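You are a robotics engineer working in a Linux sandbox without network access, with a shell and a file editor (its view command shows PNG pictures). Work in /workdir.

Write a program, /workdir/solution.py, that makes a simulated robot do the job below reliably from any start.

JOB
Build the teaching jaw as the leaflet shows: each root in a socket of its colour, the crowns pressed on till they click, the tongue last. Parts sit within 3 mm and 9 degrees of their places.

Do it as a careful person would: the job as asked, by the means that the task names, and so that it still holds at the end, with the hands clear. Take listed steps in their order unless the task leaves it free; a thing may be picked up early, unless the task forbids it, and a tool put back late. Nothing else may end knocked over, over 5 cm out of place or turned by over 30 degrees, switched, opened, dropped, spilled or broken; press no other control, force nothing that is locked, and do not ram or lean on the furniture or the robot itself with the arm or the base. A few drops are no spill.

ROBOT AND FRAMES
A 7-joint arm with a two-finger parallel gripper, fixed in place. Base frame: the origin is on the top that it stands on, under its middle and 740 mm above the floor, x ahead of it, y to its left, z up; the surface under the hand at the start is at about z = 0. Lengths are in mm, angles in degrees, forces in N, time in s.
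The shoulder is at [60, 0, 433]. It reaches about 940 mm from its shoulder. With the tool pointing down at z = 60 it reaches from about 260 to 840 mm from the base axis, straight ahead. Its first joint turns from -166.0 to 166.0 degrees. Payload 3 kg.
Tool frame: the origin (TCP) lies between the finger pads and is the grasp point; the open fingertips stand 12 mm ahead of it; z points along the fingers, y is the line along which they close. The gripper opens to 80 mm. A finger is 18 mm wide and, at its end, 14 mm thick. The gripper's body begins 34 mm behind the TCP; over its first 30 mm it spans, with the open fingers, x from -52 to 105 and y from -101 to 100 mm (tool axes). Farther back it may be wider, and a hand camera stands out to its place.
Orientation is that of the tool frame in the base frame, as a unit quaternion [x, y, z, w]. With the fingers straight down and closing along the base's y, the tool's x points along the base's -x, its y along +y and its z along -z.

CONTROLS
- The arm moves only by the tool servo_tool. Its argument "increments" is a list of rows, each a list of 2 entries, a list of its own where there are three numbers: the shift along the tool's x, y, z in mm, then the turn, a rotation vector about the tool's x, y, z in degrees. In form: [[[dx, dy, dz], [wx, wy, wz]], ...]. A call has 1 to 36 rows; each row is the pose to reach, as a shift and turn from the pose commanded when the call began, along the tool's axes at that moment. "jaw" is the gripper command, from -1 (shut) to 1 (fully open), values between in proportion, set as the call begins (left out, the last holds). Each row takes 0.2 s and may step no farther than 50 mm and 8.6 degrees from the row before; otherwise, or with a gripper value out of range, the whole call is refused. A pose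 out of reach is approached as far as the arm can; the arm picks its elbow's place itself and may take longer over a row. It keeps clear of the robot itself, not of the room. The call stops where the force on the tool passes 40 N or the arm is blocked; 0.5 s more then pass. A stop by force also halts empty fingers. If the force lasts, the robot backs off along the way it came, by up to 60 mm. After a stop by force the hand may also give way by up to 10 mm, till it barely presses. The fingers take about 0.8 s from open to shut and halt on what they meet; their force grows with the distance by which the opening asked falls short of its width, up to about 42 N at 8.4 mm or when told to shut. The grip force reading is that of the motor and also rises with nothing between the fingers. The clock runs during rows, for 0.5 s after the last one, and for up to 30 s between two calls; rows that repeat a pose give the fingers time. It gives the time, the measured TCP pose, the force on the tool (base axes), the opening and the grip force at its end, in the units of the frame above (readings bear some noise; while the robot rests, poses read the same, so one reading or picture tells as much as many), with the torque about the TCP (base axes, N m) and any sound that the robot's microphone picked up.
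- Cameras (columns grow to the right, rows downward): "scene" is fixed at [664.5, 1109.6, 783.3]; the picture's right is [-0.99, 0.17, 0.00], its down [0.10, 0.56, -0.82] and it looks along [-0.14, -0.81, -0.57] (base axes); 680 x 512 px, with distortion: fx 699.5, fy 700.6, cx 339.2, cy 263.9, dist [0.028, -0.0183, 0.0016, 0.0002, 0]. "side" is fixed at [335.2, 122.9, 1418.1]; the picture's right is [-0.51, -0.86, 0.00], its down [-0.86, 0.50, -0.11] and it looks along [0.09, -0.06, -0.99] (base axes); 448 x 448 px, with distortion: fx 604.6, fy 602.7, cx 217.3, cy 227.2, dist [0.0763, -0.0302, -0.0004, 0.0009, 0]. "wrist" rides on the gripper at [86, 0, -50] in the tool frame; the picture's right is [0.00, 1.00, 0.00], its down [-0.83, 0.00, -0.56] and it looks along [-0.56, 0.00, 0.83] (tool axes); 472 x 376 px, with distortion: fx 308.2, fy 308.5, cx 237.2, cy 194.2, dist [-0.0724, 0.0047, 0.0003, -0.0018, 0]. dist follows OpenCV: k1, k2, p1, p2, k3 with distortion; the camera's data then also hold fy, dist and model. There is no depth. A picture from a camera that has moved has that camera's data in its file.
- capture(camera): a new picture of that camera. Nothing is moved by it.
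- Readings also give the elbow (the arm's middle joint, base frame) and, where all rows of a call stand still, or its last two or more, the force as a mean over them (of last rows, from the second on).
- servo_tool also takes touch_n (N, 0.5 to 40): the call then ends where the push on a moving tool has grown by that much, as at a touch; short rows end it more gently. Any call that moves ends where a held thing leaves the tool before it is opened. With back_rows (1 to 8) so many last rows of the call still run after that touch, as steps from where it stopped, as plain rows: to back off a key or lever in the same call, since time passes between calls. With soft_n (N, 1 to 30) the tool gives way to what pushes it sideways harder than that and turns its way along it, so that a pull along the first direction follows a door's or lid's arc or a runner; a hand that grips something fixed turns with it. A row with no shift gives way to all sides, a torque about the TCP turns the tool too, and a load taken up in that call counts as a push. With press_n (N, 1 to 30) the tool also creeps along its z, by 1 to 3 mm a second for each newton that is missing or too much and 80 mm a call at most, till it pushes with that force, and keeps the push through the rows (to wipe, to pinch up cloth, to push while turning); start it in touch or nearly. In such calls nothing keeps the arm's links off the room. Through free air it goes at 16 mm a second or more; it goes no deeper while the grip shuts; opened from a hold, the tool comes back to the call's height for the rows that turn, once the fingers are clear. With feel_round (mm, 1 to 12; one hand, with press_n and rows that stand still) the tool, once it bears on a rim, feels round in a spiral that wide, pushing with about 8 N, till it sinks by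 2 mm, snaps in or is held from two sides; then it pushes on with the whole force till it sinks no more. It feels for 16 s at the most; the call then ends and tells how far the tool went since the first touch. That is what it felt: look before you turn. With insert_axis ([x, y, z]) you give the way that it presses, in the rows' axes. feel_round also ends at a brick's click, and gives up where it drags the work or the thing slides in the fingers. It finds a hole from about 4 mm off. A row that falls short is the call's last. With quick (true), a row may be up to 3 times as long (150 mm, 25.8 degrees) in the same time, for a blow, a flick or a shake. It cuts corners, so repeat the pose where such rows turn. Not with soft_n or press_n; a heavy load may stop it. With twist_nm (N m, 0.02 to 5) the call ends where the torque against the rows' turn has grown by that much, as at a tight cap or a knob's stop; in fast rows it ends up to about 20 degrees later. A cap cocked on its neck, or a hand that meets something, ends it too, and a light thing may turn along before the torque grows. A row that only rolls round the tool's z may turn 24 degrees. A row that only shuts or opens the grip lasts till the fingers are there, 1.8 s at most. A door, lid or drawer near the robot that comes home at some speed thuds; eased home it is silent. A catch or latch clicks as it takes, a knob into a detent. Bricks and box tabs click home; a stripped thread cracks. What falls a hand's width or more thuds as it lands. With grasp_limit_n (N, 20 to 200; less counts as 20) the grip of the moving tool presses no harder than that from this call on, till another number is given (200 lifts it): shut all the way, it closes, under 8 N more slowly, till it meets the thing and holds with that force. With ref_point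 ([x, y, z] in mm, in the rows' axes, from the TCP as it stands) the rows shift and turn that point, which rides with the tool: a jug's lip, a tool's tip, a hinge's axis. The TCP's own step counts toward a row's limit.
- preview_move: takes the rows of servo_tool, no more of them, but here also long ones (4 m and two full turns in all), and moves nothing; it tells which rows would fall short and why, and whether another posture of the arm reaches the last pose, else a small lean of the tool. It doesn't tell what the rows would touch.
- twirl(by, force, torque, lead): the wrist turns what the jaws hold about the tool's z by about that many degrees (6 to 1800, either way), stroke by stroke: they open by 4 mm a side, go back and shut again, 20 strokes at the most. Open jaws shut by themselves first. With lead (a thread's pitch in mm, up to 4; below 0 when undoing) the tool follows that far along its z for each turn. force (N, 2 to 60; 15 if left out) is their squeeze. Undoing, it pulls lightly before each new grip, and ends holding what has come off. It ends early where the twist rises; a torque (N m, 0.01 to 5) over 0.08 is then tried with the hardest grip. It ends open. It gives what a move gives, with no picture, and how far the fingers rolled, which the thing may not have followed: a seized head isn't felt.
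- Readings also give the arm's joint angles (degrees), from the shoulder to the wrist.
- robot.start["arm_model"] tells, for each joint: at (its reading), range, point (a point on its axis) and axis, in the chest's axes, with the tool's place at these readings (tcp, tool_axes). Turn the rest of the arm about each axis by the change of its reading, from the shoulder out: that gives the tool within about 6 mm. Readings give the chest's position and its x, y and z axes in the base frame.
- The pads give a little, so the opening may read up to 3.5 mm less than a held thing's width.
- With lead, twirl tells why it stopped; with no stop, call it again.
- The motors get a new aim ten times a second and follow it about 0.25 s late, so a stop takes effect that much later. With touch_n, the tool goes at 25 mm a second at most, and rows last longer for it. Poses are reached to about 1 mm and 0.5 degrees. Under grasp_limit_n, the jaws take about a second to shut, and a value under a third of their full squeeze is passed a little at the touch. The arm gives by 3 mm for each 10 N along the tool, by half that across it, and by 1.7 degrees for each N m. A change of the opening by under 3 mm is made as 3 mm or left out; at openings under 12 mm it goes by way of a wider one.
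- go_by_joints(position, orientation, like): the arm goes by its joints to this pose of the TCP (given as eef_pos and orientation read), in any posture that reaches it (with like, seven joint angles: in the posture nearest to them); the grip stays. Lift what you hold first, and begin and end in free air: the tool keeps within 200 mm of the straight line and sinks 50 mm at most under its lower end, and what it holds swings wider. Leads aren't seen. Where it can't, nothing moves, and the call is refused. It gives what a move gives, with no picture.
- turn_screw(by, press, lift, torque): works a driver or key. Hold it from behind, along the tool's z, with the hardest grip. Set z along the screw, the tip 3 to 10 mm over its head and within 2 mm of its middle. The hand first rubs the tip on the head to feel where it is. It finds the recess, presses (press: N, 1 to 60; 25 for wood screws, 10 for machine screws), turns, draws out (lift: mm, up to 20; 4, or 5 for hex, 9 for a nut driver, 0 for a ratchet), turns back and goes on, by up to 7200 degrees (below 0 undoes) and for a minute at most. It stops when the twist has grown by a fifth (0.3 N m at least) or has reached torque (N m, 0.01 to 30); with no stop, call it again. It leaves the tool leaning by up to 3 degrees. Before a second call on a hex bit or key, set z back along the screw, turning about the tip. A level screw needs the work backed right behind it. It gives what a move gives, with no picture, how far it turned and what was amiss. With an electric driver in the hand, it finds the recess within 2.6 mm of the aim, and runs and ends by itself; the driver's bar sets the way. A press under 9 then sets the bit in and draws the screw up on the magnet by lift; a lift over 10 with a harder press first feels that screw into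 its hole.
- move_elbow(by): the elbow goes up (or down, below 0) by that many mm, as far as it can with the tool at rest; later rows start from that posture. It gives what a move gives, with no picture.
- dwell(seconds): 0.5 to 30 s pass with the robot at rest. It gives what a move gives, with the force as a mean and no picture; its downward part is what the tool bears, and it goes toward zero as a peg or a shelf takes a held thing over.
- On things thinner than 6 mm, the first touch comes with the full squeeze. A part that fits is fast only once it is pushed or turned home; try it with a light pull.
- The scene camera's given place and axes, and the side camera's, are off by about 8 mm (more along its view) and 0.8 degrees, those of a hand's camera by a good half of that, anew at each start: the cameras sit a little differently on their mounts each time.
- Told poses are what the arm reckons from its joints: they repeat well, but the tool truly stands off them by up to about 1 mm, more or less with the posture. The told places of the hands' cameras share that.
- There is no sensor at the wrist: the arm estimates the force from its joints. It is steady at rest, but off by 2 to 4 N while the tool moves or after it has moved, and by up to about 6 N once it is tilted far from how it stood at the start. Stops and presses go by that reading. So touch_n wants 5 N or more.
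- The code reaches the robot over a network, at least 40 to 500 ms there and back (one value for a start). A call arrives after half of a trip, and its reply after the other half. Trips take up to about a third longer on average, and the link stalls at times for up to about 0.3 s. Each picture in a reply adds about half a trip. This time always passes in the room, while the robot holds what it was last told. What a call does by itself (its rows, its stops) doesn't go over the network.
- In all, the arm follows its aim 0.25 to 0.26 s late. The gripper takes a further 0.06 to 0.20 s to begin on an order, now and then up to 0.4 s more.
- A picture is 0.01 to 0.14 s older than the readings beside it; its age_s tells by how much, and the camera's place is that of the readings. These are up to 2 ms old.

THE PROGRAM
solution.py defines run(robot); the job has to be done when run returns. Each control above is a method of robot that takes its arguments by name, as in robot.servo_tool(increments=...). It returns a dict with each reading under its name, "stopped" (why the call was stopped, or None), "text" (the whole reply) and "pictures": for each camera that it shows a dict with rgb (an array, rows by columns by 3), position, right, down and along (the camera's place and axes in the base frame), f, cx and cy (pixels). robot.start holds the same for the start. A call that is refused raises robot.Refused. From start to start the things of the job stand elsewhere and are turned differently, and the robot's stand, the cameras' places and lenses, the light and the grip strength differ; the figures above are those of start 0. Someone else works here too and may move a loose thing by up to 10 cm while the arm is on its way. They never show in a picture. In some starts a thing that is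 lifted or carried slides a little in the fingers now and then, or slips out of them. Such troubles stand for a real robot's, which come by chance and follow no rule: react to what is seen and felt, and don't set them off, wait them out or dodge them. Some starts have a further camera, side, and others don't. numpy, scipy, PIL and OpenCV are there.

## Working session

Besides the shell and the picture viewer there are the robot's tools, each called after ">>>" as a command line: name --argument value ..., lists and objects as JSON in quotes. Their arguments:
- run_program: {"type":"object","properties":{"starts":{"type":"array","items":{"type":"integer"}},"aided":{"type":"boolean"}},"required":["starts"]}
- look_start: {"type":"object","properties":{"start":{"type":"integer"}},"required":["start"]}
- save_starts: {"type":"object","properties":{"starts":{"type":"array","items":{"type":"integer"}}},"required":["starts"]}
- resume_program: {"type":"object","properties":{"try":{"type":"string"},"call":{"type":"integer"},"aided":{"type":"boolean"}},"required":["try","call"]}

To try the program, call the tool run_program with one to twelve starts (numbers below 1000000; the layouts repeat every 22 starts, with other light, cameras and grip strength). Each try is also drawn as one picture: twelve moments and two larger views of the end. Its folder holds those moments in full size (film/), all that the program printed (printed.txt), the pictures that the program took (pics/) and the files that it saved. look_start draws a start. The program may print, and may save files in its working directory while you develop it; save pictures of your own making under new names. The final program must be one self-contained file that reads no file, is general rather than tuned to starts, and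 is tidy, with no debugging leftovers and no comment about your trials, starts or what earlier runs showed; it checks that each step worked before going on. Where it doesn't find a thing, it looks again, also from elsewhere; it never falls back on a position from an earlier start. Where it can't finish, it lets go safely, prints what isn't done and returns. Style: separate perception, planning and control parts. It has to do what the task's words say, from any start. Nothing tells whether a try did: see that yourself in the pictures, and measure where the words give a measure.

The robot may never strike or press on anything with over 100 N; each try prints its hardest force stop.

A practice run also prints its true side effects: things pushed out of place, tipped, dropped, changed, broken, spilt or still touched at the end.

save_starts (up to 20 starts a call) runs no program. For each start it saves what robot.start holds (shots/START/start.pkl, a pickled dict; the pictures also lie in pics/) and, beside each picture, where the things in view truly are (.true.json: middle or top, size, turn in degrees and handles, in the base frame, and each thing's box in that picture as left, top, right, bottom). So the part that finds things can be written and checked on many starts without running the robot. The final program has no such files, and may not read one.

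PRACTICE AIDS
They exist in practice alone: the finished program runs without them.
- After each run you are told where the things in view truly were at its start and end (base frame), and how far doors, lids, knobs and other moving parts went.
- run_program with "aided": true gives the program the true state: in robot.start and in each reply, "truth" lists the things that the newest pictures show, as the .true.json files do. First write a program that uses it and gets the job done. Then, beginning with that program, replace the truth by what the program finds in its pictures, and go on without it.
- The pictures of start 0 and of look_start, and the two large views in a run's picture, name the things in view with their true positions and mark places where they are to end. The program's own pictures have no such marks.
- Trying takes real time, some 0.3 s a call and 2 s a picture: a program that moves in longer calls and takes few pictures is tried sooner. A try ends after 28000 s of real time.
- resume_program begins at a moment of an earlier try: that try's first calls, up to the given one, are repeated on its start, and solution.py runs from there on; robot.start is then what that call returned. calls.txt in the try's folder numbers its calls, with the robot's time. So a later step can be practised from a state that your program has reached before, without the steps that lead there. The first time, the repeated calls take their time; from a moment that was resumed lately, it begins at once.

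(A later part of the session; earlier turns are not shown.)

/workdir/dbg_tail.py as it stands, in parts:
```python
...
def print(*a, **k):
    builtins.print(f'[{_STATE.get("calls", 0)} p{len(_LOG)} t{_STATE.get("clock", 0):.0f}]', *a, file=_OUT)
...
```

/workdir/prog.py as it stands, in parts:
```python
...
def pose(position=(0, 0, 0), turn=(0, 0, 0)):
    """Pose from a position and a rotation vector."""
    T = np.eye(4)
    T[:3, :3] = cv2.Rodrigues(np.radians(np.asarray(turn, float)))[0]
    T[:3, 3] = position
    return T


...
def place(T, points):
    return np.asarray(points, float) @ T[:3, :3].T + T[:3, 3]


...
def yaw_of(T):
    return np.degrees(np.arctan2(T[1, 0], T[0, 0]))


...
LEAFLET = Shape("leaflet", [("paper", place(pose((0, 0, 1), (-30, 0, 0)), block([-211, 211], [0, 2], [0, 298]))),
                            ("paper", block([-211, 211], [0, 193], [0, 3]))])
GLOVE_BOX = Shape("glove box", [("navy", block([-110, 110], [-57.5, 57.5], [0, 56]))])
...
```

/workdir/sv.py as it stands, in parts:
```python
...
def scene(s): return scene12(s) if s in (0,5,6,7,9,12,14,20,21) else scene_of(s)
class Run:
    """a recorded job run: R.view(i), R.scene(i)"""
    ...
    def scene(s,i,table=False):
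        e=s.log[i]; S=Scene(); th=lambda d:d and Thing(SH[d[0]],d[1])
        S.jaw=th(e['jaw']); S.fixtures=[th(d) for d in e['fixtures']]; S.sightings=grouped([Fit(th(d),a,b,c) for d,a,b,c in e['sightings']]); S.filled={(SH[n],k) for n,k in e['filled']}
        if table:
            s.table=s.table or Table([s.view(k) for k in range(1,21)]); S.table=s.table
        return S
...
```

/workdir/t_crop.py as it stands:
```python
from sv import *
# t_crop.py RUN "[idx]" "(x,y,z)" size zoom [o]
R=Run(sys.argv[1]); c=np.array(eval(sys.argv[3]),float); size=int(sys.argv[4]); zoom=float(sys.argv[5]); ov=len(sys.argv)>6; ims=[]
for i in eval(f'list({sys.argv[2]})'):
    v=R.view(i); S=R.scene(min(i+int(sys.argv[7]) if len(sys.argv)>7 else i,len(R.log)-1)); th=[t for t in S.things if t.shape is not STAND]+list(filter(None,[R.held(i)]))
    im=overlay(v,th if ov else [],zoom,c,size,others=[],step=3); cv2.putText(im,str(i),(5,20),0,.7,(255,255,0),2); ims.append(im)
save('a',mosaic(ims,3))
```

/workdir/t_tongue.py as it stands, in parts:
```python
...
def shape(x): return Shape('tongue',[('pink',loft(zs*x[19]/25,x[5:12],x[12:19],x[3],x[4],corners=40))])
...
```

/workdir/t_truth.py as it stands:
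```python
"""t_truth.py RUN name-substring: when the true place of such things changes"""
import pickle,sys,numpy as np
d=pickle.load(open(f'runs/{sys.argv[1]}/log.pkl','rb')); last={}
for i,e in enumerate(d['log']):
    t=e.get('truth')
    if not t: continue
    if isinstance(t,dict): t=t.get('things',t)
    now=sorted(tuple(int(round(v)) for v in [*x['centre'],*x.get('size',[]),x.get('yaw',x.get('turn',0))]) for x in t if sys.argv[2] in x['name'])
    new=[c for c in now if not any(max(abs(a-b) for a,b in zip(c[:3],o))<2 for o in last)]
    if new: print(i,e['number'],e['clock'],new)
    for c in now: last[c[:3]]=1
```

View /workdir/v/a.png

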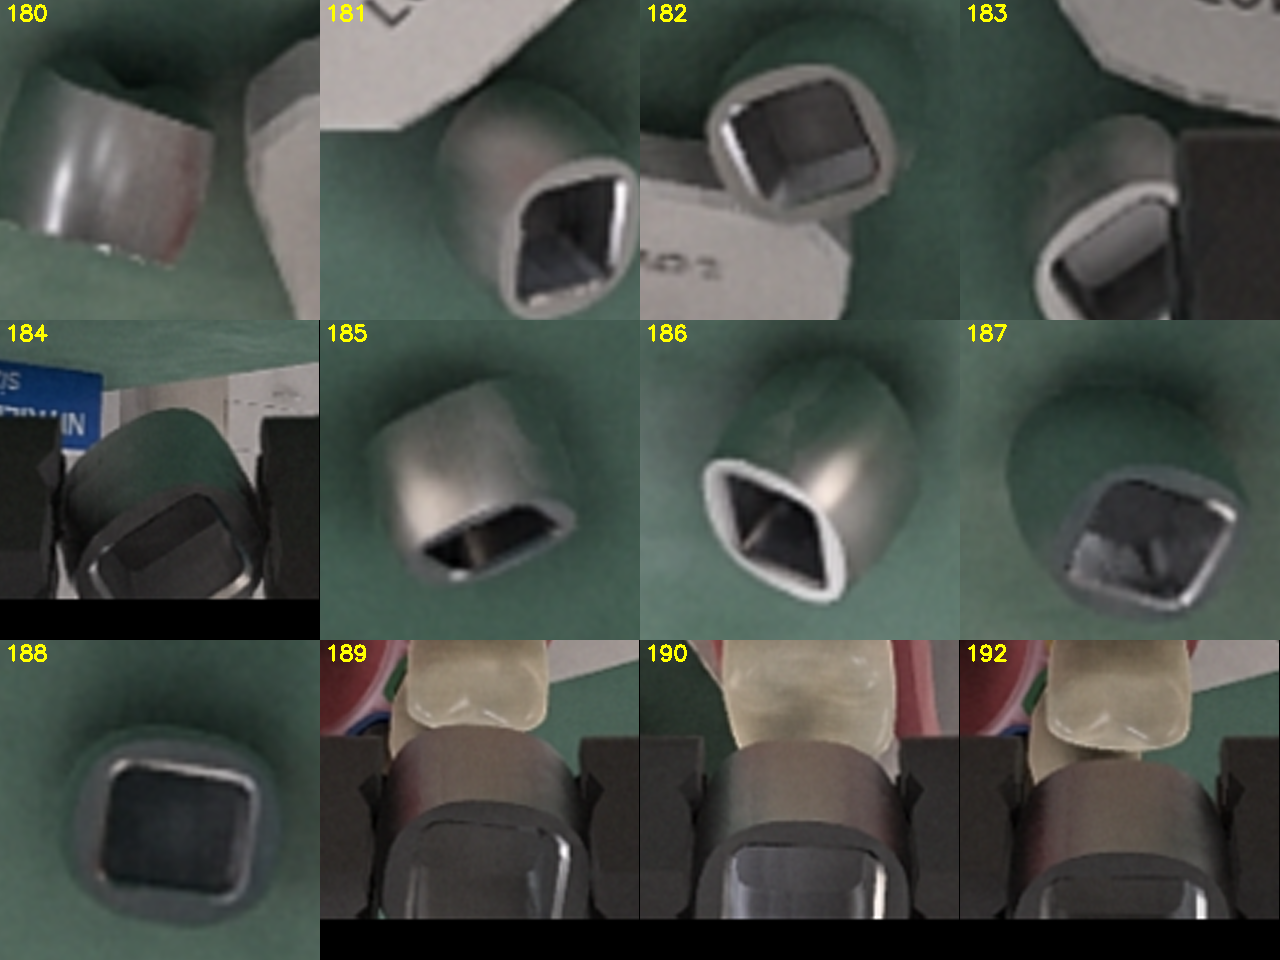

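```bash
cd /workdir && grep -E '^(29[5-9]|30[0-4]|32[2-9]|33[0-4]|35[0-9]|36[0-2]) ' runs/019_start51/calls2.txt | cut -c1-250; OMP_NUM_THREADS=1 python3 t_crop.py 019_start51 "[87,89,90,95,96,102]" "(858,68,20)" 220 2; python3 t_truth.py 019_start51 premolar | tail -12
```

```text
295 go_by_joints [856.7  70.2 129.4] {} -> t770.2 [856.9, 70.7, 129.3] F[-1.7, -0.9, -2.8] gap31.8 gf0.1 - None q[21.8, 67.1, -21.9, 66.5, 2.4, 35.7, -188.8]
297 servo_tool [[0, 0, 0], [0, 0, 0]] {'jaw': -0.2089350333462041} -> t772.2 [856.8, 70.4, 129.5] F[-1.4, -0.6, -2.3] gap31.8 gf0.0 - None q[21.8, 67.0, -21.9, 66.7, 2.4, 35.5, -188.8]
298 servo_tool [[-0.0, 0.2, 0.1], [-0.0, 0.1, -0.1]] {} -> t773.4 [856.8, 70.4, 129.5] F[-1.4, -0.6, -2.3] gap31.8 gf0.0 - None q[21.8, 67.0, -21.9, 66.7, 2.4, 35.5, -188.8]
299 servo_tool [[-14.3, -30.0, 81.5], [-0.0, 0.1, -0.0]] {'touch_n': 12} -> t778.1 [857.0, 70.2, 41.5] F[-1.7, -0.5, -1.9] gap31.8 gf0.1 - None q[19.4, 80.5, -21.4, 54.3, 3.2, 34.4, -186.7]
300 servo_tool [[0, 0, 0], [0, 0, 0]] {'jaw': -0.30499999999999994} -> t779.8 [857.1, 70.1, 41.5] F[-1.6, -0.7, -2.0] gap27.8 gf0.0 - None q[19.4, 80.5, -21.4, 54.3, 3.2, 34.4, -186.7]
301 servo_tool [[0, 0, 0], [0, 0, 0]] {'jaw': -0.405} -> t781.4 [857.3, 70.3, 41.2] F[-2.5, -1.6, -2.5] gap23.8 gf0.1 stopped in row 1: the held thing left the tool; the commanded pose is now t None q[19.4, 80.6, -21.4, 54.1, 3.2, 34.5, -186.7]
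302 servo_tool [[0, 0, 0], [0, 0, 0]] {'jaw': -0.18000000000000005} -> t782.9 [857.3, 70.3, 41.1] F[-2.5, -1.6, -2.6] gap32.8 gf0.1 - None q[19.4, 80.6, -21.4, 54.2, 3.2, 34.4, -186.7]
303 servo_tool [[4.9, 10.3, -28.0], [0.0, 0.0, 0.0]] {} -> t784.7 [857.2, 70.3, 70.9] F[-1.9, -0.3, -2.8] gap32.8 gf0.3 - None q[20.2, 75.3, -21.2, 59.7, 2.6, 34.1, -187.3]
304 servo_tool [[9.1, 19.8, -53.9], [-0.0, 0.0, -0.1]] {} -> t786.7 [857.0, 70.7, 129.5] F[-1.8, -1.1, -2.1] gap32.8 gf0.0 - None q[21.2, 66.7, -21.0, 66.7, 1.1, 35.4, -188.2]
322 servo_tool [[0, 0, 0], [0, 0, 0]] {'jaw': -1, 'grasp_limit_n': 36} -> t861.7 [856.6, 55.3, 231.4] F[-2.2, -0.6, -0.5] gap0.0 gf26.6 - None q[11.6, 71.9, -9.6, 33.6, -10.0, 77.8, -79.1]
323 go_by_joints [790.3 187.2 236.6] {} -> t865.6 [790.0, 187.7, 236.5] F[-1.7, -2.4, -0.5] gap0.0 gf26.4 - None q[26.3, 48.3, -9.0, 78.5, -29.9, 52.1, -171.2]
324 go_by_joints [855.3  74.6 126.6] {} -> t867.3 [855.0, 74.5, 126.1] F[-2.9, -0.2, -2.6] gap0.0 gf26.7 - None q[14.9, 68.3, -8.8, 59.7, -29.0, 46.3, -178.5]
325 servo_tool [[0.1, 2.1, -3.6], [0.1, -0.0, -0.0]] {} -> t868.5 [855.4, 75.4, 130.8] F[-1.7, -0.9, -2.3] gap0.0 gf26.6 - None q[14.9, 67.7, -8.6, 60.1, -29.0, 46.5, -178.7]
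326 servo_tool [[-0.3, -44.3, 77.3], [0.0, -0.1, 0.0]] {'touch_n': 12} -> t873.3 [855.3, 74.4, 41.3] F[-1.2, -0.5, -1.0] gap0.0 gf27.1 - None q[13.6, 83.1, -8.4, 44.7, -28.6, 46.8, -177.9]
327 servo_tool [[0.0, -5.0, 8.5], [0.0, 0.0, 0.0]] {'touch_n': 12} -> t876.3 [856.6, 76.2, 38.0] F[-2.8, 0.2, 9.2] gap0.0 gf26.4 - None q[13.5, 84.6, -8.2, 42.5, -28.4, 47.2, -178.1]
328 servo_tool [[0, 0, 0], [0, 0, 0]] {'press_n': 8, 'insert_axis': [-0.0074820345217034845, -0.5017340809371035, 0.8649895555355663]} -> t877.9 [856.7, 76.0, 38.0] F[-2.9, 0.0, 7.9] gap0.0 gf26.9 - None q[13.5, 84.7, -8.2, 42.3, -28.4, 47.3, -178.2]
329 servo_tool [[0.1, -60.6, -35.1], [0.0, 0.0, 0.0]] {'press_n': 8, 'insert_axis': [-0.006120673274060184, -0.5014151556671234, 0.8651851703687407]} -> t881.9 [822.6, 132.1, 17.1] F[2.6, -7.4, 7.2] gap0.0 gf26.2 - None q[19.1, 80.9, -8.8, 52.3, -30.
330 servo_tool [[0.0, 1.1, -1.9], [0.0, 0.0, 0.0]] {} -> t883.4 [821.5, 133.3, 17.1] F[2.1, -4.5, 3.4] gap0.0 gf26.4 - None q[19.1, 80.6, -8.7, 52.8, -30.5, 44.4, -170.2]
331 servo_tool [[0.0, 15.0, -26.0], [0.0, 0.0, 0.0]] {} -> t885.2 [820.3, 135.0, 44.1] F[-1.2, -0.1, -1.6] gap0.0 gf26.5 - None q[19.4, 75.3, -8.4, 58.5, -31.0, 44.1, -170.2]
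332 servo_tool [[0.2, 32.6, -52.8], [-0.2, 0.0, 0.0]] {} -> t887.2 [821.6, 133.2, 106.3] F[-2.0, -0.9, -2.0] gap0.0 gf27.2 - None q[19.4, 66.0, -7.7, 66.3, -31.6, 45.3, -171.3]
333 servo_tool [[0, 0, 0], [0, 0, 0]] {'jaw': 0.0} -> t889.0 [821.5, 133.3, 106.2] F[-3.4, -1.3, -1.4] gap40.0 gf0.1 - None q[19.7, 65.8, -8.1, 66.7, -32.0, 44.7, -170.7]
334 go_by_joints [791.9 185.1 131.7] {} -> t891.4 [792.3, 184.3, 131.3] F[-1.2, -2.6, -1.7] gap40.0 gf0.0 - None q[24.2, 59.8, -7.5, 73.6, -33.0, 46.4, -166.2]
350 servo_tool [[0, 0, 0], [0, 0, 0]] {'jaw': -1, 'grasp_limit_n': 36} -> t956.3 [867.2, 68.9, 232.1] F[-3.2, -0.6, -3.6] gap0.0 gf26.4 - None q[-0.5, 75.8, 3.9, 26.5, 15.6, 78.0, 87.0]
351 go_by_joints [821.5 137.1 119.6] {} -> t960.0 [821.7, 137.5, 120.3] F[-1.5, -0.7, -1.4] gap0.0 gf26.2 - None q[27.3, 65.6, -19.3, 68.2, -14.4, 42.9, 90.1]
352 go_by_joints [836.1 123.6 157.8] {} -> t967.0 [835.9, 124.1, 158.1] F[0.3, -0.8, -1.6] gap0.0 gf26.7 - None q[25.7, 59.1, -17.9, 77.2, -39.8, 31.9, -159.3]
353 go_by_joints [866.1  71.7 132.8] {} -> t968.6 [866.1, 71.7, 132.2] F[-2.3, -1.4, -2.2] gap0.0 gf26.4 - None q[19.0, 66.1, -16.5, 68.1, -38.5, 30.7, -164.0]
354 servo_tool [[0.7, 2.6, -3.2], [-0.1, -0.1, -0.0]] {} -> t969.8 [866.2, 71.9, 136.6] F[-0.9, -1.2, -1.5] gap0.0 gf25.8 - None q[19.2, 65.7, -16.6, 68.4, -38.7, 31.3, -164.2]
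355 servo_tool [[-14.7, -55.1, 68.0], [0.0, 0.0, 0.1]] {'touch_n': 12} -> t974.6 [865.8, 71.8, 48.4] F[-0.9, -2.1, -1.5] gap0.0 gf26.7 - None q[17.5, 79.4, -16.4, 55.7, -38.5, 31.1, -161.8]
356 servo_tool [[-1.6, -6.2, 7.9], [0.0, 0.0, 0.0]] {'touch_n': 12} -> t977.6 [867.2, 73.2, 42.8] F[-2.1, -0.8, 6.8] gap0.0 gf25.9 - None q[17.2, 80.9, -16.2, 53.7, -38.3, 31.4, -162.0]
357 servo_tool [[0, 0, 0], [0, 0, 0]] {'press_n': 8, 'insert_axis': [-0.16707567566486467, -0.6227076995693906, 0.764408816993974]} -> t979.2 [868.1, 73.4, 43.0] F[-1.1, 0.5, 8.3] gap0.0 gf26.4 - None q[17.1, 81.2, -16.1, 53.2, -38.2, 31.6, -162.1]
358 servo_tool [[4.2, -54.7, -43.5], [0.0, 0.0, 0.0]] {'press_n': 8, 'insert_axis': [-0.16833750793374297, -0.6212205850847634, 0.7653414062296651]} -> t983.2 [832.8, 131.2, 31.3] F[1.4, -4.9, 5.7] gap0.0 gf26.5 - None q[23.4, 77.1, -16.5, 62.0, -40.
359 servo_tool [[0.3, 1.0, -1.3], [0.0, 0.0, 0.0]] {} -> t984.8 [832.0, 131.6, 31.8] F[-0.3, -3.4, 3.2] gap0.0 gf26.9 - None q[23.7, 77.1, -16.7, 62.3, -40.2, 30.9, -154.8]
360 servo_tool [[5.0, 18.3, -23.3], [0.0, 0.0, 0.0]] {} -> t986.4 [831.0, 132.7, 59.2] F[-0.4, -1.5, -2.8] gap0.0 gf26.7 - None q[24.8, 72.6, -17.3, 66.8, -41.3, 31.1, -154.2]
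361 servo_tool [[10.3, 39.3, -46.0], [0.8, 0.0, 0.2]] {} -> t988.4 [832.3, 131.2, 121.0] F[-0.9, -0.8, -2.9] gap0.0 gf26.6 - None q[24.6, 63.4, -16.1, 74.1, -41.7, 32.0, -156.8]
362 servo_tool [[0, 0, 0], [0, 0, 0]] {'jaw': 0.0} -> t990.1 [832.3, 131.2, 120.9] F[-1.0, -0.7, -2.9] gap40.0 gf0.1 - None q[24.5, 63.3, -16.0, 74.3, -41.7, 31.5, -156.6]
0 1 0.0 [(293, 0, 29, 21, 24, 49, 135), (362, 268, 20, 18, 21, 39, 86), (767, 183, 25, 21, 24, 49, 62), (858, 68, 25, 21, 24, 49, -98)]
79 254 641.8 [(483, 151, 113, 21, 24, 49, 166)]
80 260 653.2 [(483, 152, 43, 21, 24, 49, 167)]
85 280 707.2 [(505, 144, 112, 21, 24, 49, -22)]
86 286 718.1 [(505, 145, 43, 21, 24, 49, -23)]
91 307 793.3 [(858, 67, 9, 21, 24, 49, -66)]
98 336 894.3 [(868, 56, 11, 21, 24, 49, 26)]
105 365 995.2 [(865, 37, 11, 21, 24, 49, -151)]
112 395 1098.6 [(879, 35, 9, 21, 24, 49, -56)]
119 424 1196.0 [(888, 17, 9, 21, 24, 49, -67)]
```

View /workdir/v/a.png

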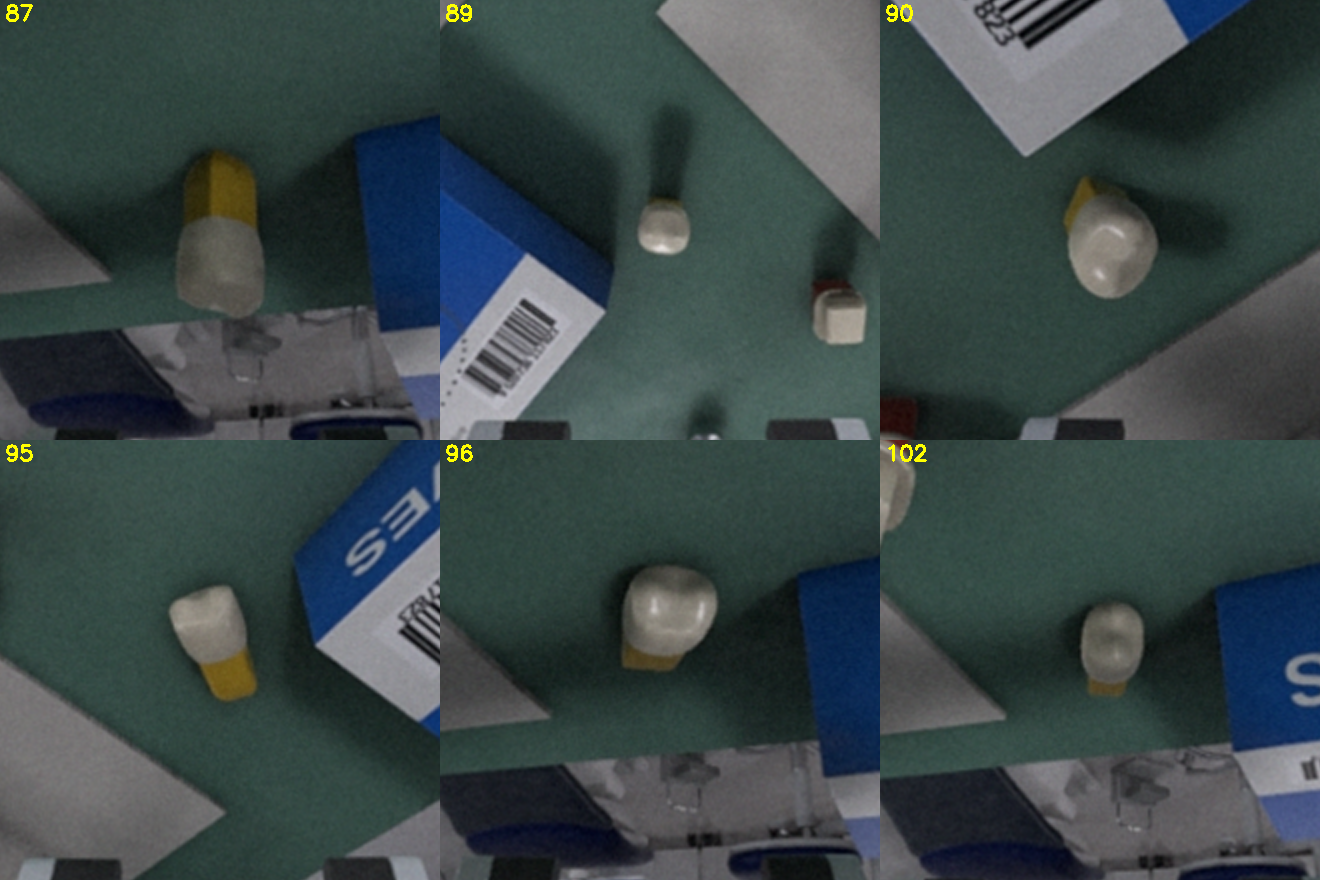

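```bash
cd /workdir && grep -hE 'roll-?[1-9]|askew(15|30|45)' runs/01[4-9]_start*/out.txt /dev/null | wc -l; for f in runs/01[4-9]_start*/out.txt; do grep -A4 -E '^\S+ \S+ \S+ [a-z ]+ \[.*(roll-?[1-9]|askew(1[0-9]|[2-4][0-9]))' $f | grep -v DRAG | grep -E 'lean|grip|SETB|hold' | cut -c1-165 | sed "s|^|${f:5:11} |"; done | head -90
```

```text
76
014_start12 [260 p100 t616] canine [791.3 189.6   8. ] yaw -2 tilt 83 lean81 askew15 roll20 w21.2 tcp[10.  2. 46.] tools 11->10 cost16.9 TABLE [407. 375.] tilt90
014_start12 [266 p101 t658]    grip 18.5 21.2
014_start12 [270 p102 t666]    hold 0.36 [-1.   1.   0.4] [ 0.   0.1 -2.4] | 0.38 [-2.   1.3  1.7] [-0.7  1.8 -3.1] flip 0.30
014_start19 [427 p146 t828] molar [861.6 140.5  23.3] yaw -148 tilt 0 lean31 askew30 roll30 w36.0 tcp[-4. -8. 43.] tools 31->31 cost20.2 TABLE [300. 275.] tilt0
014_start19 [434 p147 t871]    grip 34.3 36.0
014_start19 [439 p148 t879]    hold 0.29 [ 1.4  0.2 -0.2] [ 0.  -0.8  2.3] | 0.36 [ 4.9  0.1 -1.8] [-0.3 -2.1  1.1] flip 0.00
014_start20 [157 p54 t338] canine [321.   45.2   8.2] yaw -27 tilt 83 lean119 askew15 roll-10 w21.7 tcp[11. -3. 30.] tools 37->30 cost17.0 TABLE [ 350. -232.] tilt90
014_start20 [164 p55 t385] SETBACK the hand met something on its way down to the canine
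014_start20 [199 p64 t455] canine [320.6  45.6   7.6] yaw -28 tilt 83 lean80 askew15 roll10 w21.7 tcp[ 7. -2. 30.] tools 3->10 cost13.8 SLANT TABLE [ 425. -257.] tilt90
014_start20 [204 p65 t497] SETBACK the hand met something on its way down to the canine
014_start20 [213 p68 t514] canine [320.6  45.8   7.6] yaw -28 tilt 84 lean80 askew15 roll-10 w21.7 tcp[ 7. -2. 30.] tools 4->10 cost14.7 SLANT TABLE [ 300. -218.] tilt90
014_start20 [221 p69 t566]    grip 19.9 21.7
014_start20 [227 p70 t582]    hold 0.09 [ 0.  -0.1 -0.7] [ 0.   0.  -0.2] | 0.10 [ 0.2 -0.4 -0.7] [ 0.1 -0.3 -0.5] flip 0.08
014_start5/ [60 p30 t132] incisor [444.7 -84.2  15.7] yaw 112 tilt 64 lean50 askew43 roll0 w17.2 tcp[-8.  8. 34.] tools 14->50 cost12.6 seat3 z24
014_start5/ [66 p31 t150]    grip 15.5 17.2
014_start5/ [70 p32 t160]    hold 0.17 [-0.  -0.   0.4] [ 0.1 -0.  -0.1] | 0.18 [ 0.4  0.1 -0.7] [ 0.4 -0.9 -0.5] flip 0.12
014_start5/ [558 p180 t1097] implant [849.1 163.3  19.3] yaw 170 tilt 0 lean35 askew45 roll0 w18.7 tcp[ 3. -3. 44.] tools 35->35 cost9.5 TABLE [550. 425.] tilt0
014_start5/ [564 p181 t1117]    grip 17.3 18.7
014_start5/ [569 p182 t1124]    hold 0.23 [ 0.3  0.1 -0.2] [-0.4  0.2 -0.2] | 0.27 [ 7.2  0.4 -0.6] [-0.4 -3.3  1.1] flip 0.00
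014_start9/ [575 p234 t1258] premolar [867.3  45.8  24. ] yaw -143 tilt 0 lean22 askew30 roll-10 w23.2 tcp[ -4. -10.  48.] tools 22->22 cost18.3 seat2 z30
014_start9/ [575 p234 t1258] SETBACK the arm finds no way to the premolar
014_start9/ [584 p237 t1294] premolar [867.5  45.8  24. ] yaw 39 tilt 0 lean22 askew15 roll20 w28.3 tcp[-4.  2. 39.] tools 22->22 cost10.4 TABLE [350. 300.] tilt0
014_start9/ [591 p238 t1336]    grip 23.1 28.3
014_start9/ [596 p239 t1345]    hold 0.14 [-1.3 12.6 -2.3] [ 18.3  -1.2 -13.7] | 0.36 [ 1.7 11.5 -4.9] [18.1 -3.4 -8.1] flip 0.00
014_start9/ [596 p239 t1345]    replanned lean12 askew6 roll2 w24.1 tcp[-4.  1. 41.] tools 12->12 cost0.5 TABLE [350. 300.] tilt0
015_start23 [107 p42 t214] incisor [163.2 -93.5  28.8] yaw -140 tilt 0 lean50 askew30 roll0 w17.4+9 tcp[-8.  5. 38.] tools 50->50 cost10.5 seat2 z24
015_start23 [115 p43 t252]    grip 15.4 17.4
015_start23 [120 p44 t258]    hold 0.15 [ 0.1 -0.   0.2] [0.2 0.  0.2]
015_start26 [512 p143 t951] molar stump [632.3  32.8  19.3] yaw 32 tilt 0 lean10 askew30 roll0 w24.0+9 tcp[-0. -0. 44.] tools 10->10 cost5.6 seat0 z18
015_start26 [519 p144 t979]    grip 22.5 24.0
015_start26 [524 p145 t985]    hold 0.34 [1.  0.1 0. ] [-0.1 -0.8  0.2]
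015_start29 [276 p83 t576] premolar [857.8  68.2  24. ] yaw 81 tilt 0 lean22 askew30 roll20 w26.1+5.5 tcp[ 2.  1. 41.] tools 22->22 cost13.6 TABLE [425. 375.] tilt0
015_start29 [276 p83 t576] SETBACK the arm finds no way to the premolar
015_start29 [284 p86 t617] premolar [857.5  68.1  24. ] yaw -100 tilt 0 lean22 askew0 roll20 w27.8+5.5 tcp[-9. -3. 44.] tools 22->22 cost15.1 TABLE [500. 475.] tilt0
015_start29 [290 p87 t658]    grip 23.4 27.8
015_start29 [295 p88 t666]    hold 0.37 [ 0.6  7.7 -2.8] [11.2 -0.5  0.8]
015_start29 [295 p88 t666]    replanned lean13 askew1 roll9 w24.4+5.5 tcp[-9. -2. 46.] tools 13->13 cost0.3 TABLE [500. 475.] tilt0
015_start30 [132 p48 t249] incisor [183.5  32.3  28.9] yaw -133 tilt 0 lean60 askew15 roll0 w16.9+9 tcp[-0. -0. 47.] tools 60->60 cost11.0 seat3 z30
015_start30 [140 p49 t275]    grip 14.9 16.9
015_start30 [144 p50 t280]    hold 0.14 [ 0.5 -0.1 -0.3] [ 0.3  0.2 -0.1]
015_start32 [594 p162 t1115] white crown [ 518.4 -209.    38.2] yaw -55 tilt 119 lean55 askew32 roll0 w33.6+9 tcp[ 3.  2. 20.] tools 64->25 cost15.9 SLANT TABLE [ 425. -275.] ti
015_start32 [594 p162 t1115] SETBACK the arm finds no way to the white crown
015_start32 [600 p164 t1128] white crown [ 518.4 -209.    38.2] yaw -55 tilt 119 lean55 askew32 roll0 w33.6+9 tcp[ 3.  2. 20.] tools 64->25 cost19.6 SLANT TABLE [ 425. -275.] ti
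015_start32 [600 p164 t1128] SETBACK the arm finds no way to the white crown
015_start32 [609 p167 t1143] white crown [ 518.4 -209.    38.2] yaw -55 tilt 119 lean55 askew32 roll0 w33.6+9 tcp[ 3.  2. 20.] tools 64->25 cost23.9 SLANT TABLE [ 425. -275.] ti
015_start32 [609 p167 t1143] SETBACK the arm finds no way to the white crown
015_start32 [615 p169 t1156] white crown [ 518.4 -209.    38.2] yaw -55 tilt 119 lean55 askew32 roll0 w33.6+9 tcp[ 3.  2. 20.] tools 64->25 cost27.6 SLANT TABLE [ 425. -275.] ti
015_start32 [615 p169 t1156] SETBACK the arm finds no way to the white crown
015_start32 [624 p172 t1172] white crown [ 518.4 -209.    38.2] yaw -55 tilt 119 lean55 askew32 roll0 w33.6+9 tcp[ 3.  2. 20.] tools 64->25 cost31.9 SLANT TABLE [ 425. -275.] ti
015_start32 [624 p172 t1172] SETBACK the arm finds no way to the white crown
015_start32 [630 p174 t1185] white crown [ 518.4 -209.    38.2] yaw -55 tilt 119 lean55 askew32 roll0 w33.6+9 tcp[ 3.  2. 20.] tools 64->25 cost35.6 SLANT TABLE [ 425. -275.] ti
015_start32 [630 p174 t1185] SETBACK the arm finds no way to the white crown
015_start32 [639 p177 t1200] white crown [ 518.4 -209.    38.2] yaw -55 tilt 119 lean55 askew32 roll0 w33.6+9 tcp[ 3.  2. 20.] tools 64->25 cost39.9 SLANT TABLE [ 425. -275.] ti
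015_start32 [639 p177 t1200] SETBACK the arm finds no way to the white crown
015_start32 [644 p179 t1212] white crown [ 518.4 -209.    38.2] yaw -55 tilt 119 lean55 askew32 roll0 w33.6+9 tcp[ 3.  2. 20.] tools 64->25 cost43.6 SLANT TABLE [ 425. -275.] ti
015_start32 [644 p179 t1212] SETBACK the arm finds no way to the white crown
015_start32 [653 p182 t1227] white crown [ 518.4 -209.    38.2] yaw -55 tilt 119 lean55 askew32 roll0 w33.6+9 tcp[ 3.  2. 20.] tools 64->25 cost47.9 SLANT TABLE [ 425. -275.] ti
015_start32 [653 p182 t1227] SETBACK the arm finds no way to the white crown
015_start33 [339 p100 t714] wisdom tooth [882.2 223.8  22.1] yaw 57 tilt 0 lean45 askew15 roll0 w29.1+9 tcp[-1.  4. 42.] tools 45->45 cost8.7 seat1 z18
015_start33 [345 p101 t737]    grip 27.8 29.1
015_start33 [350 p102 t744]    hold 0.11 [-0.2  0.2  0.7] [-0.1  0.1 -0.6]
015_start33 [394 p114 t833] wisdom tooth [836.8  57.2  11.3] yaw 105 tilt 80 lean47 askew10 roll-16 w28.1+5.5 tcp[-9. -1. 44.] tools 33->47 cost20.1 TABLE [500. 375.] tilt0
015_start33 [401 p115 t876] SETBACK the hand met something on its way down to the wisdom tooth
015_start33 [412 p118 t891] wisdom tooth [836.8  57.2  11.3] yaw 106 tilt 80 lean47 askew10 roll-16 w28.1+5.5 tcp[-9. -1. 44.] tools 33->47 cost23.8 TABLE [500. 375.] tilt0
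015_start33 [419 p119 t934] SETBACK the hand met something on its way down to the wisdom tooth
015_start33 [430 p122 t950] SETBACK there is no way to take the wisdom tooth
015_start33 [437 p125 t990] wisdom tooth [836.9  57.   11.4] yaw -76 tilt 80 lean47 askew10 roll-16 w28.4+5.5 tcp[ 7.  2. 44.] tools 33->47 cost26.4 TABLE [500. 375.] tilt0
015_start33 [443 p126 t1031] SETBACK the hand met something on its way down to the wisdom tooth
015_start33 [454 p129 t1050] wisdom tooth [836.9  57.1  11.5] yaw -76 tilt 80 lean47 askew10 roll-16 w28.1+5.5 tcp[ 9.  1. 44.] tools 33->47 cost31.9 TABLE [500. 375.] tilt0
015_start33 [462 p130 t1095]    grip 24.5 28.1
015_start33 [467 p131 t1105]    hold 0.32 [ 0.4 -5.2 -2.7] [-8.3 -0.3 -4.4]
015_start33 [467 p131 t1105]    replanned lean47 askew6 roll-8 w25.2+5.5 tcp[10.  1. 46.] tools 47->47 cost0.7 TABLE [500. 375.] tilt0
015_start35 [259 p77 t594] premolar [749.2 304.3  24. ] yaw 31 tilt 0 lean0 askew15 roll0 w24.4+9 tcp[ 0. -0. 39.] tools 0->0 cost3.4 seat1 z18
015_start35 [267 p78 t632]    grip 23.2 24.4
015_start35 [271 p79 t640]    hold 0.28 [0.5 0.5 0.9] [-0.2 -0.8  1.2]
018_start27 [62 p30 t135] incisor [444.4 -84.5  15.2] yaw 112 tilt 64 lean50 askew44 roll0 w17.2+9 tcp[-6.  6. 34.] tools 14->50 cost12.7 seat3 z24
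018_start27 [68 p31 t160]    grip 15.7 17.2
018_start27 [72 p32 t170]    hold 0.21 [-0.3  0.2  0.9] [ 0.1 -0.5 -0.1]
018_start27 [401 p114 t782] implant [848.9 163.1  19.3] yaw -9 tilt 0 lean30 askew45 roll0 w18.7+9 tcp[-3.  3. 44.] tools 30->30 cost9.2 TABLE [550. 425.] tilt0
018_start27 [407 p115 t799]    grip 17.3 18.7
018_start27 [412 p116 t806]    hold 0.23 [ 0.1 -0.4 -1.4] [-0.4  0.2  0.2]
018_start28 [489 p138 t913] white crown [837.7  95.5   9.1] yaw 126 tilt 0 lean41 askew0 roll10 w29.8+5.5 tcp[ 4. -3. 23.] tools 41->41 cost14.9 TABLE [500. 350.] tilt0
018_start28 [497 p139 t949]    grip 29.0 29.8
018_start28 [502 p140 t956]    hold 0.21 [ 0.2 -0.1 -0.1] [-0.1  0.   0.2]
018_start31 [262 p84 t509] premolar [867.6  46.9  24. ] yaw 37 tilt 0 lean22 askew15 roll20 w28.3+5.5 tcp[-4.  2. 39.] tools 22->22 cost12.7 TABLE [350. 300.] tilt0
018_start31 [270 p85 t551]    grip 26.0 28.3
018_start31 [275 p86 t559]    hold 0.24 [-0.5  7.5 -2.4] [10.9 -0.9 -7.5]
018_start31 [275 p86 t559]    replanned lean13 askew7 roll9 w24.3+5.5 tcp[-4.  2. 39.] tools 13->13 cost0.5 TABLE [350. 300.] tilt0
018_start31 [576 p181 t1121] implant [625.2 160.4  17. ] yaw -135 tilt 91 lean53 askew15 roll20 w27.5+5.5 tcp[ -5. -10.  32.] tools 38->53 cost18.7 TABLE [425. 375.] tilt0
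018_start31 [582 p182 t1151]    grip 20.0 27.5
```

```bash
cd /workdir && cat t_plan.py | head -40; python3 - <<'EOF'
from sv import *
R=Run('019_start51'); S=R.scene(90)
for t in S.fixtures: print(t.shape.name, t.pose[:3,3].round(), round(yaw_of(t.pose)))
L=[t for t in S.fixtures if t.shape is LEAFLET][0]
print(place(L.pose,LEAFLET.corners).round())
G=[t for t in S.fixtures if t.shape is GLOVE_BOX][0]
print(place(G.pose,GLOVE_BOX.corners).round()[1::2])
EOF
```

```text
from sv import *
K={'model '+k.name:k for k in KINDS}
def world(s):
    L,V,fx=scene(s); S=Scene(); S.jaw=fx[1]; S.fixtures=fx[2:]; S.table=Table(V)
    P=[Fit(Thing(SH[n],T),a,b,400) for n,T,a,b in pickle.load(open(f'v/parts{s}.pkl','rb'))]
    for t in truths(L):
        if t['name'] in K and t['tilt']<3:
            k=K[t['name']]; c=np.array(t['centre'],float); z=4 if c[2]-k.middle[2]>2.2 else 0
            P=[p for p in P if np.linalg.norm(p.thing.middle-c)>15]+[Fit(Thing(k,flat(c[0],c[1],z,t['yaw'])),1,1,400)]
    S.sightings=P
    return L,S
def tell(m):
    a,b=m; g=a.grasp; y=g.pose[:3,1]
    return f'lean{g.lean:.0f} askew{abs(wrap(np.degrees(np.arctan2(y[1],y[0])),90)):.0f} roll{np.degrees(np.arcsin(y[2])):.0f} w{g.width:.1f}+{g.play} tcp{g.pose[:3,3].round()} tools {180-tilt_of(a.tool):.0f}->{180-tilt_of(b.tool):.0f} cost{b.cost:.1f} '+('SLANT ' if np.abs(a.hover-a.entry)[:2,3].max()>1 else '')+(f'seat{b.seat} z{b.rest[2,3]:.0f}' if b.seat is not None else f'TABLE {b.rest[:2,3].round()} tilt{tilt_of(b.rest):.0f}')
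if __name__=='__main__':
  for s in map(int,sys.argv[1:]):
    L,S=world(s); pl=Planner(Kinematics(L['start'])); q=pl.kinematics.home; t0=time.time(); n=0
    for kind in KINDS:
        for _ in range(12):
            parts=sorted(S.loose(kind),key=lambda p:-tilt_of(p.pose))
            if not parts: break
            for p in parts:
                t1=time.time(); m=Transfers(pl,S,p,q).plan()
                if m: break
            if not m: print(s,' NO PLAN',kind.name,[p.middle.round() for p in parts],[round(tilt_of(p.pose)) for p in parts]); S.sightings=[f for f in S.sightings if f.thing is not p]; continue
            a,b=m; n+=1
            if b.seat is None or a.grasp.lean>41 or b.cost>6: print(s,' ',kind.name,p.middle.round(),f'tilt{tilt_of(p.pose):.0f}',tell(m),f'{time.time()-t1:.1f}s')
            S.sightings=[f for f in S.sightings if f.thing is not p]; q=b.posture
            if b.seat is None: S.sightings.append(Fit(Thing(kind,b.rest if tilt_of(b.rest)>40 else stood(Thing(kind,b.rest),[]).pose),1,1,400))
            else: S.filled.add((kind,b.seat))
    print(s,'done',len(S.filled),'moves',n,f'{time.time()-t0:.0f}s',flush=True)
leaflet [576. -47.   0.] -134
tray [620. 256.  -0.] 50
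tray [329. -75.  -0.] 45
glove box [995. 149.  -0.] 51
jar [ 389. -473.   -0.] -97
[[ 723.  104.    1.]
 [ 830.    1.  259.]
 [ 725.  103.    0.]
 [ 832.   -1.  258.]
 [ 430. -199.    1.]
 [ 537. -302.  259.]
 [ 431. -200.    0.]
 [ 538. -304.  258.]
 [ 723.  104.    0.]
 [ 723.  104.    3.]
 [ 862.  -30.   -0.]
 [ 862.  -30.    3.]
 [ 430. -199.    0.]
 [ 430. -199.    3.]
 [ 568. -333.   -0.]
 [ 568. -333.    3.]]
[[ 971.   28.   56.]
 [ 881.  100.   56.]
 [1109.  199.   56.]
 [1020.  271.   56.]]
```

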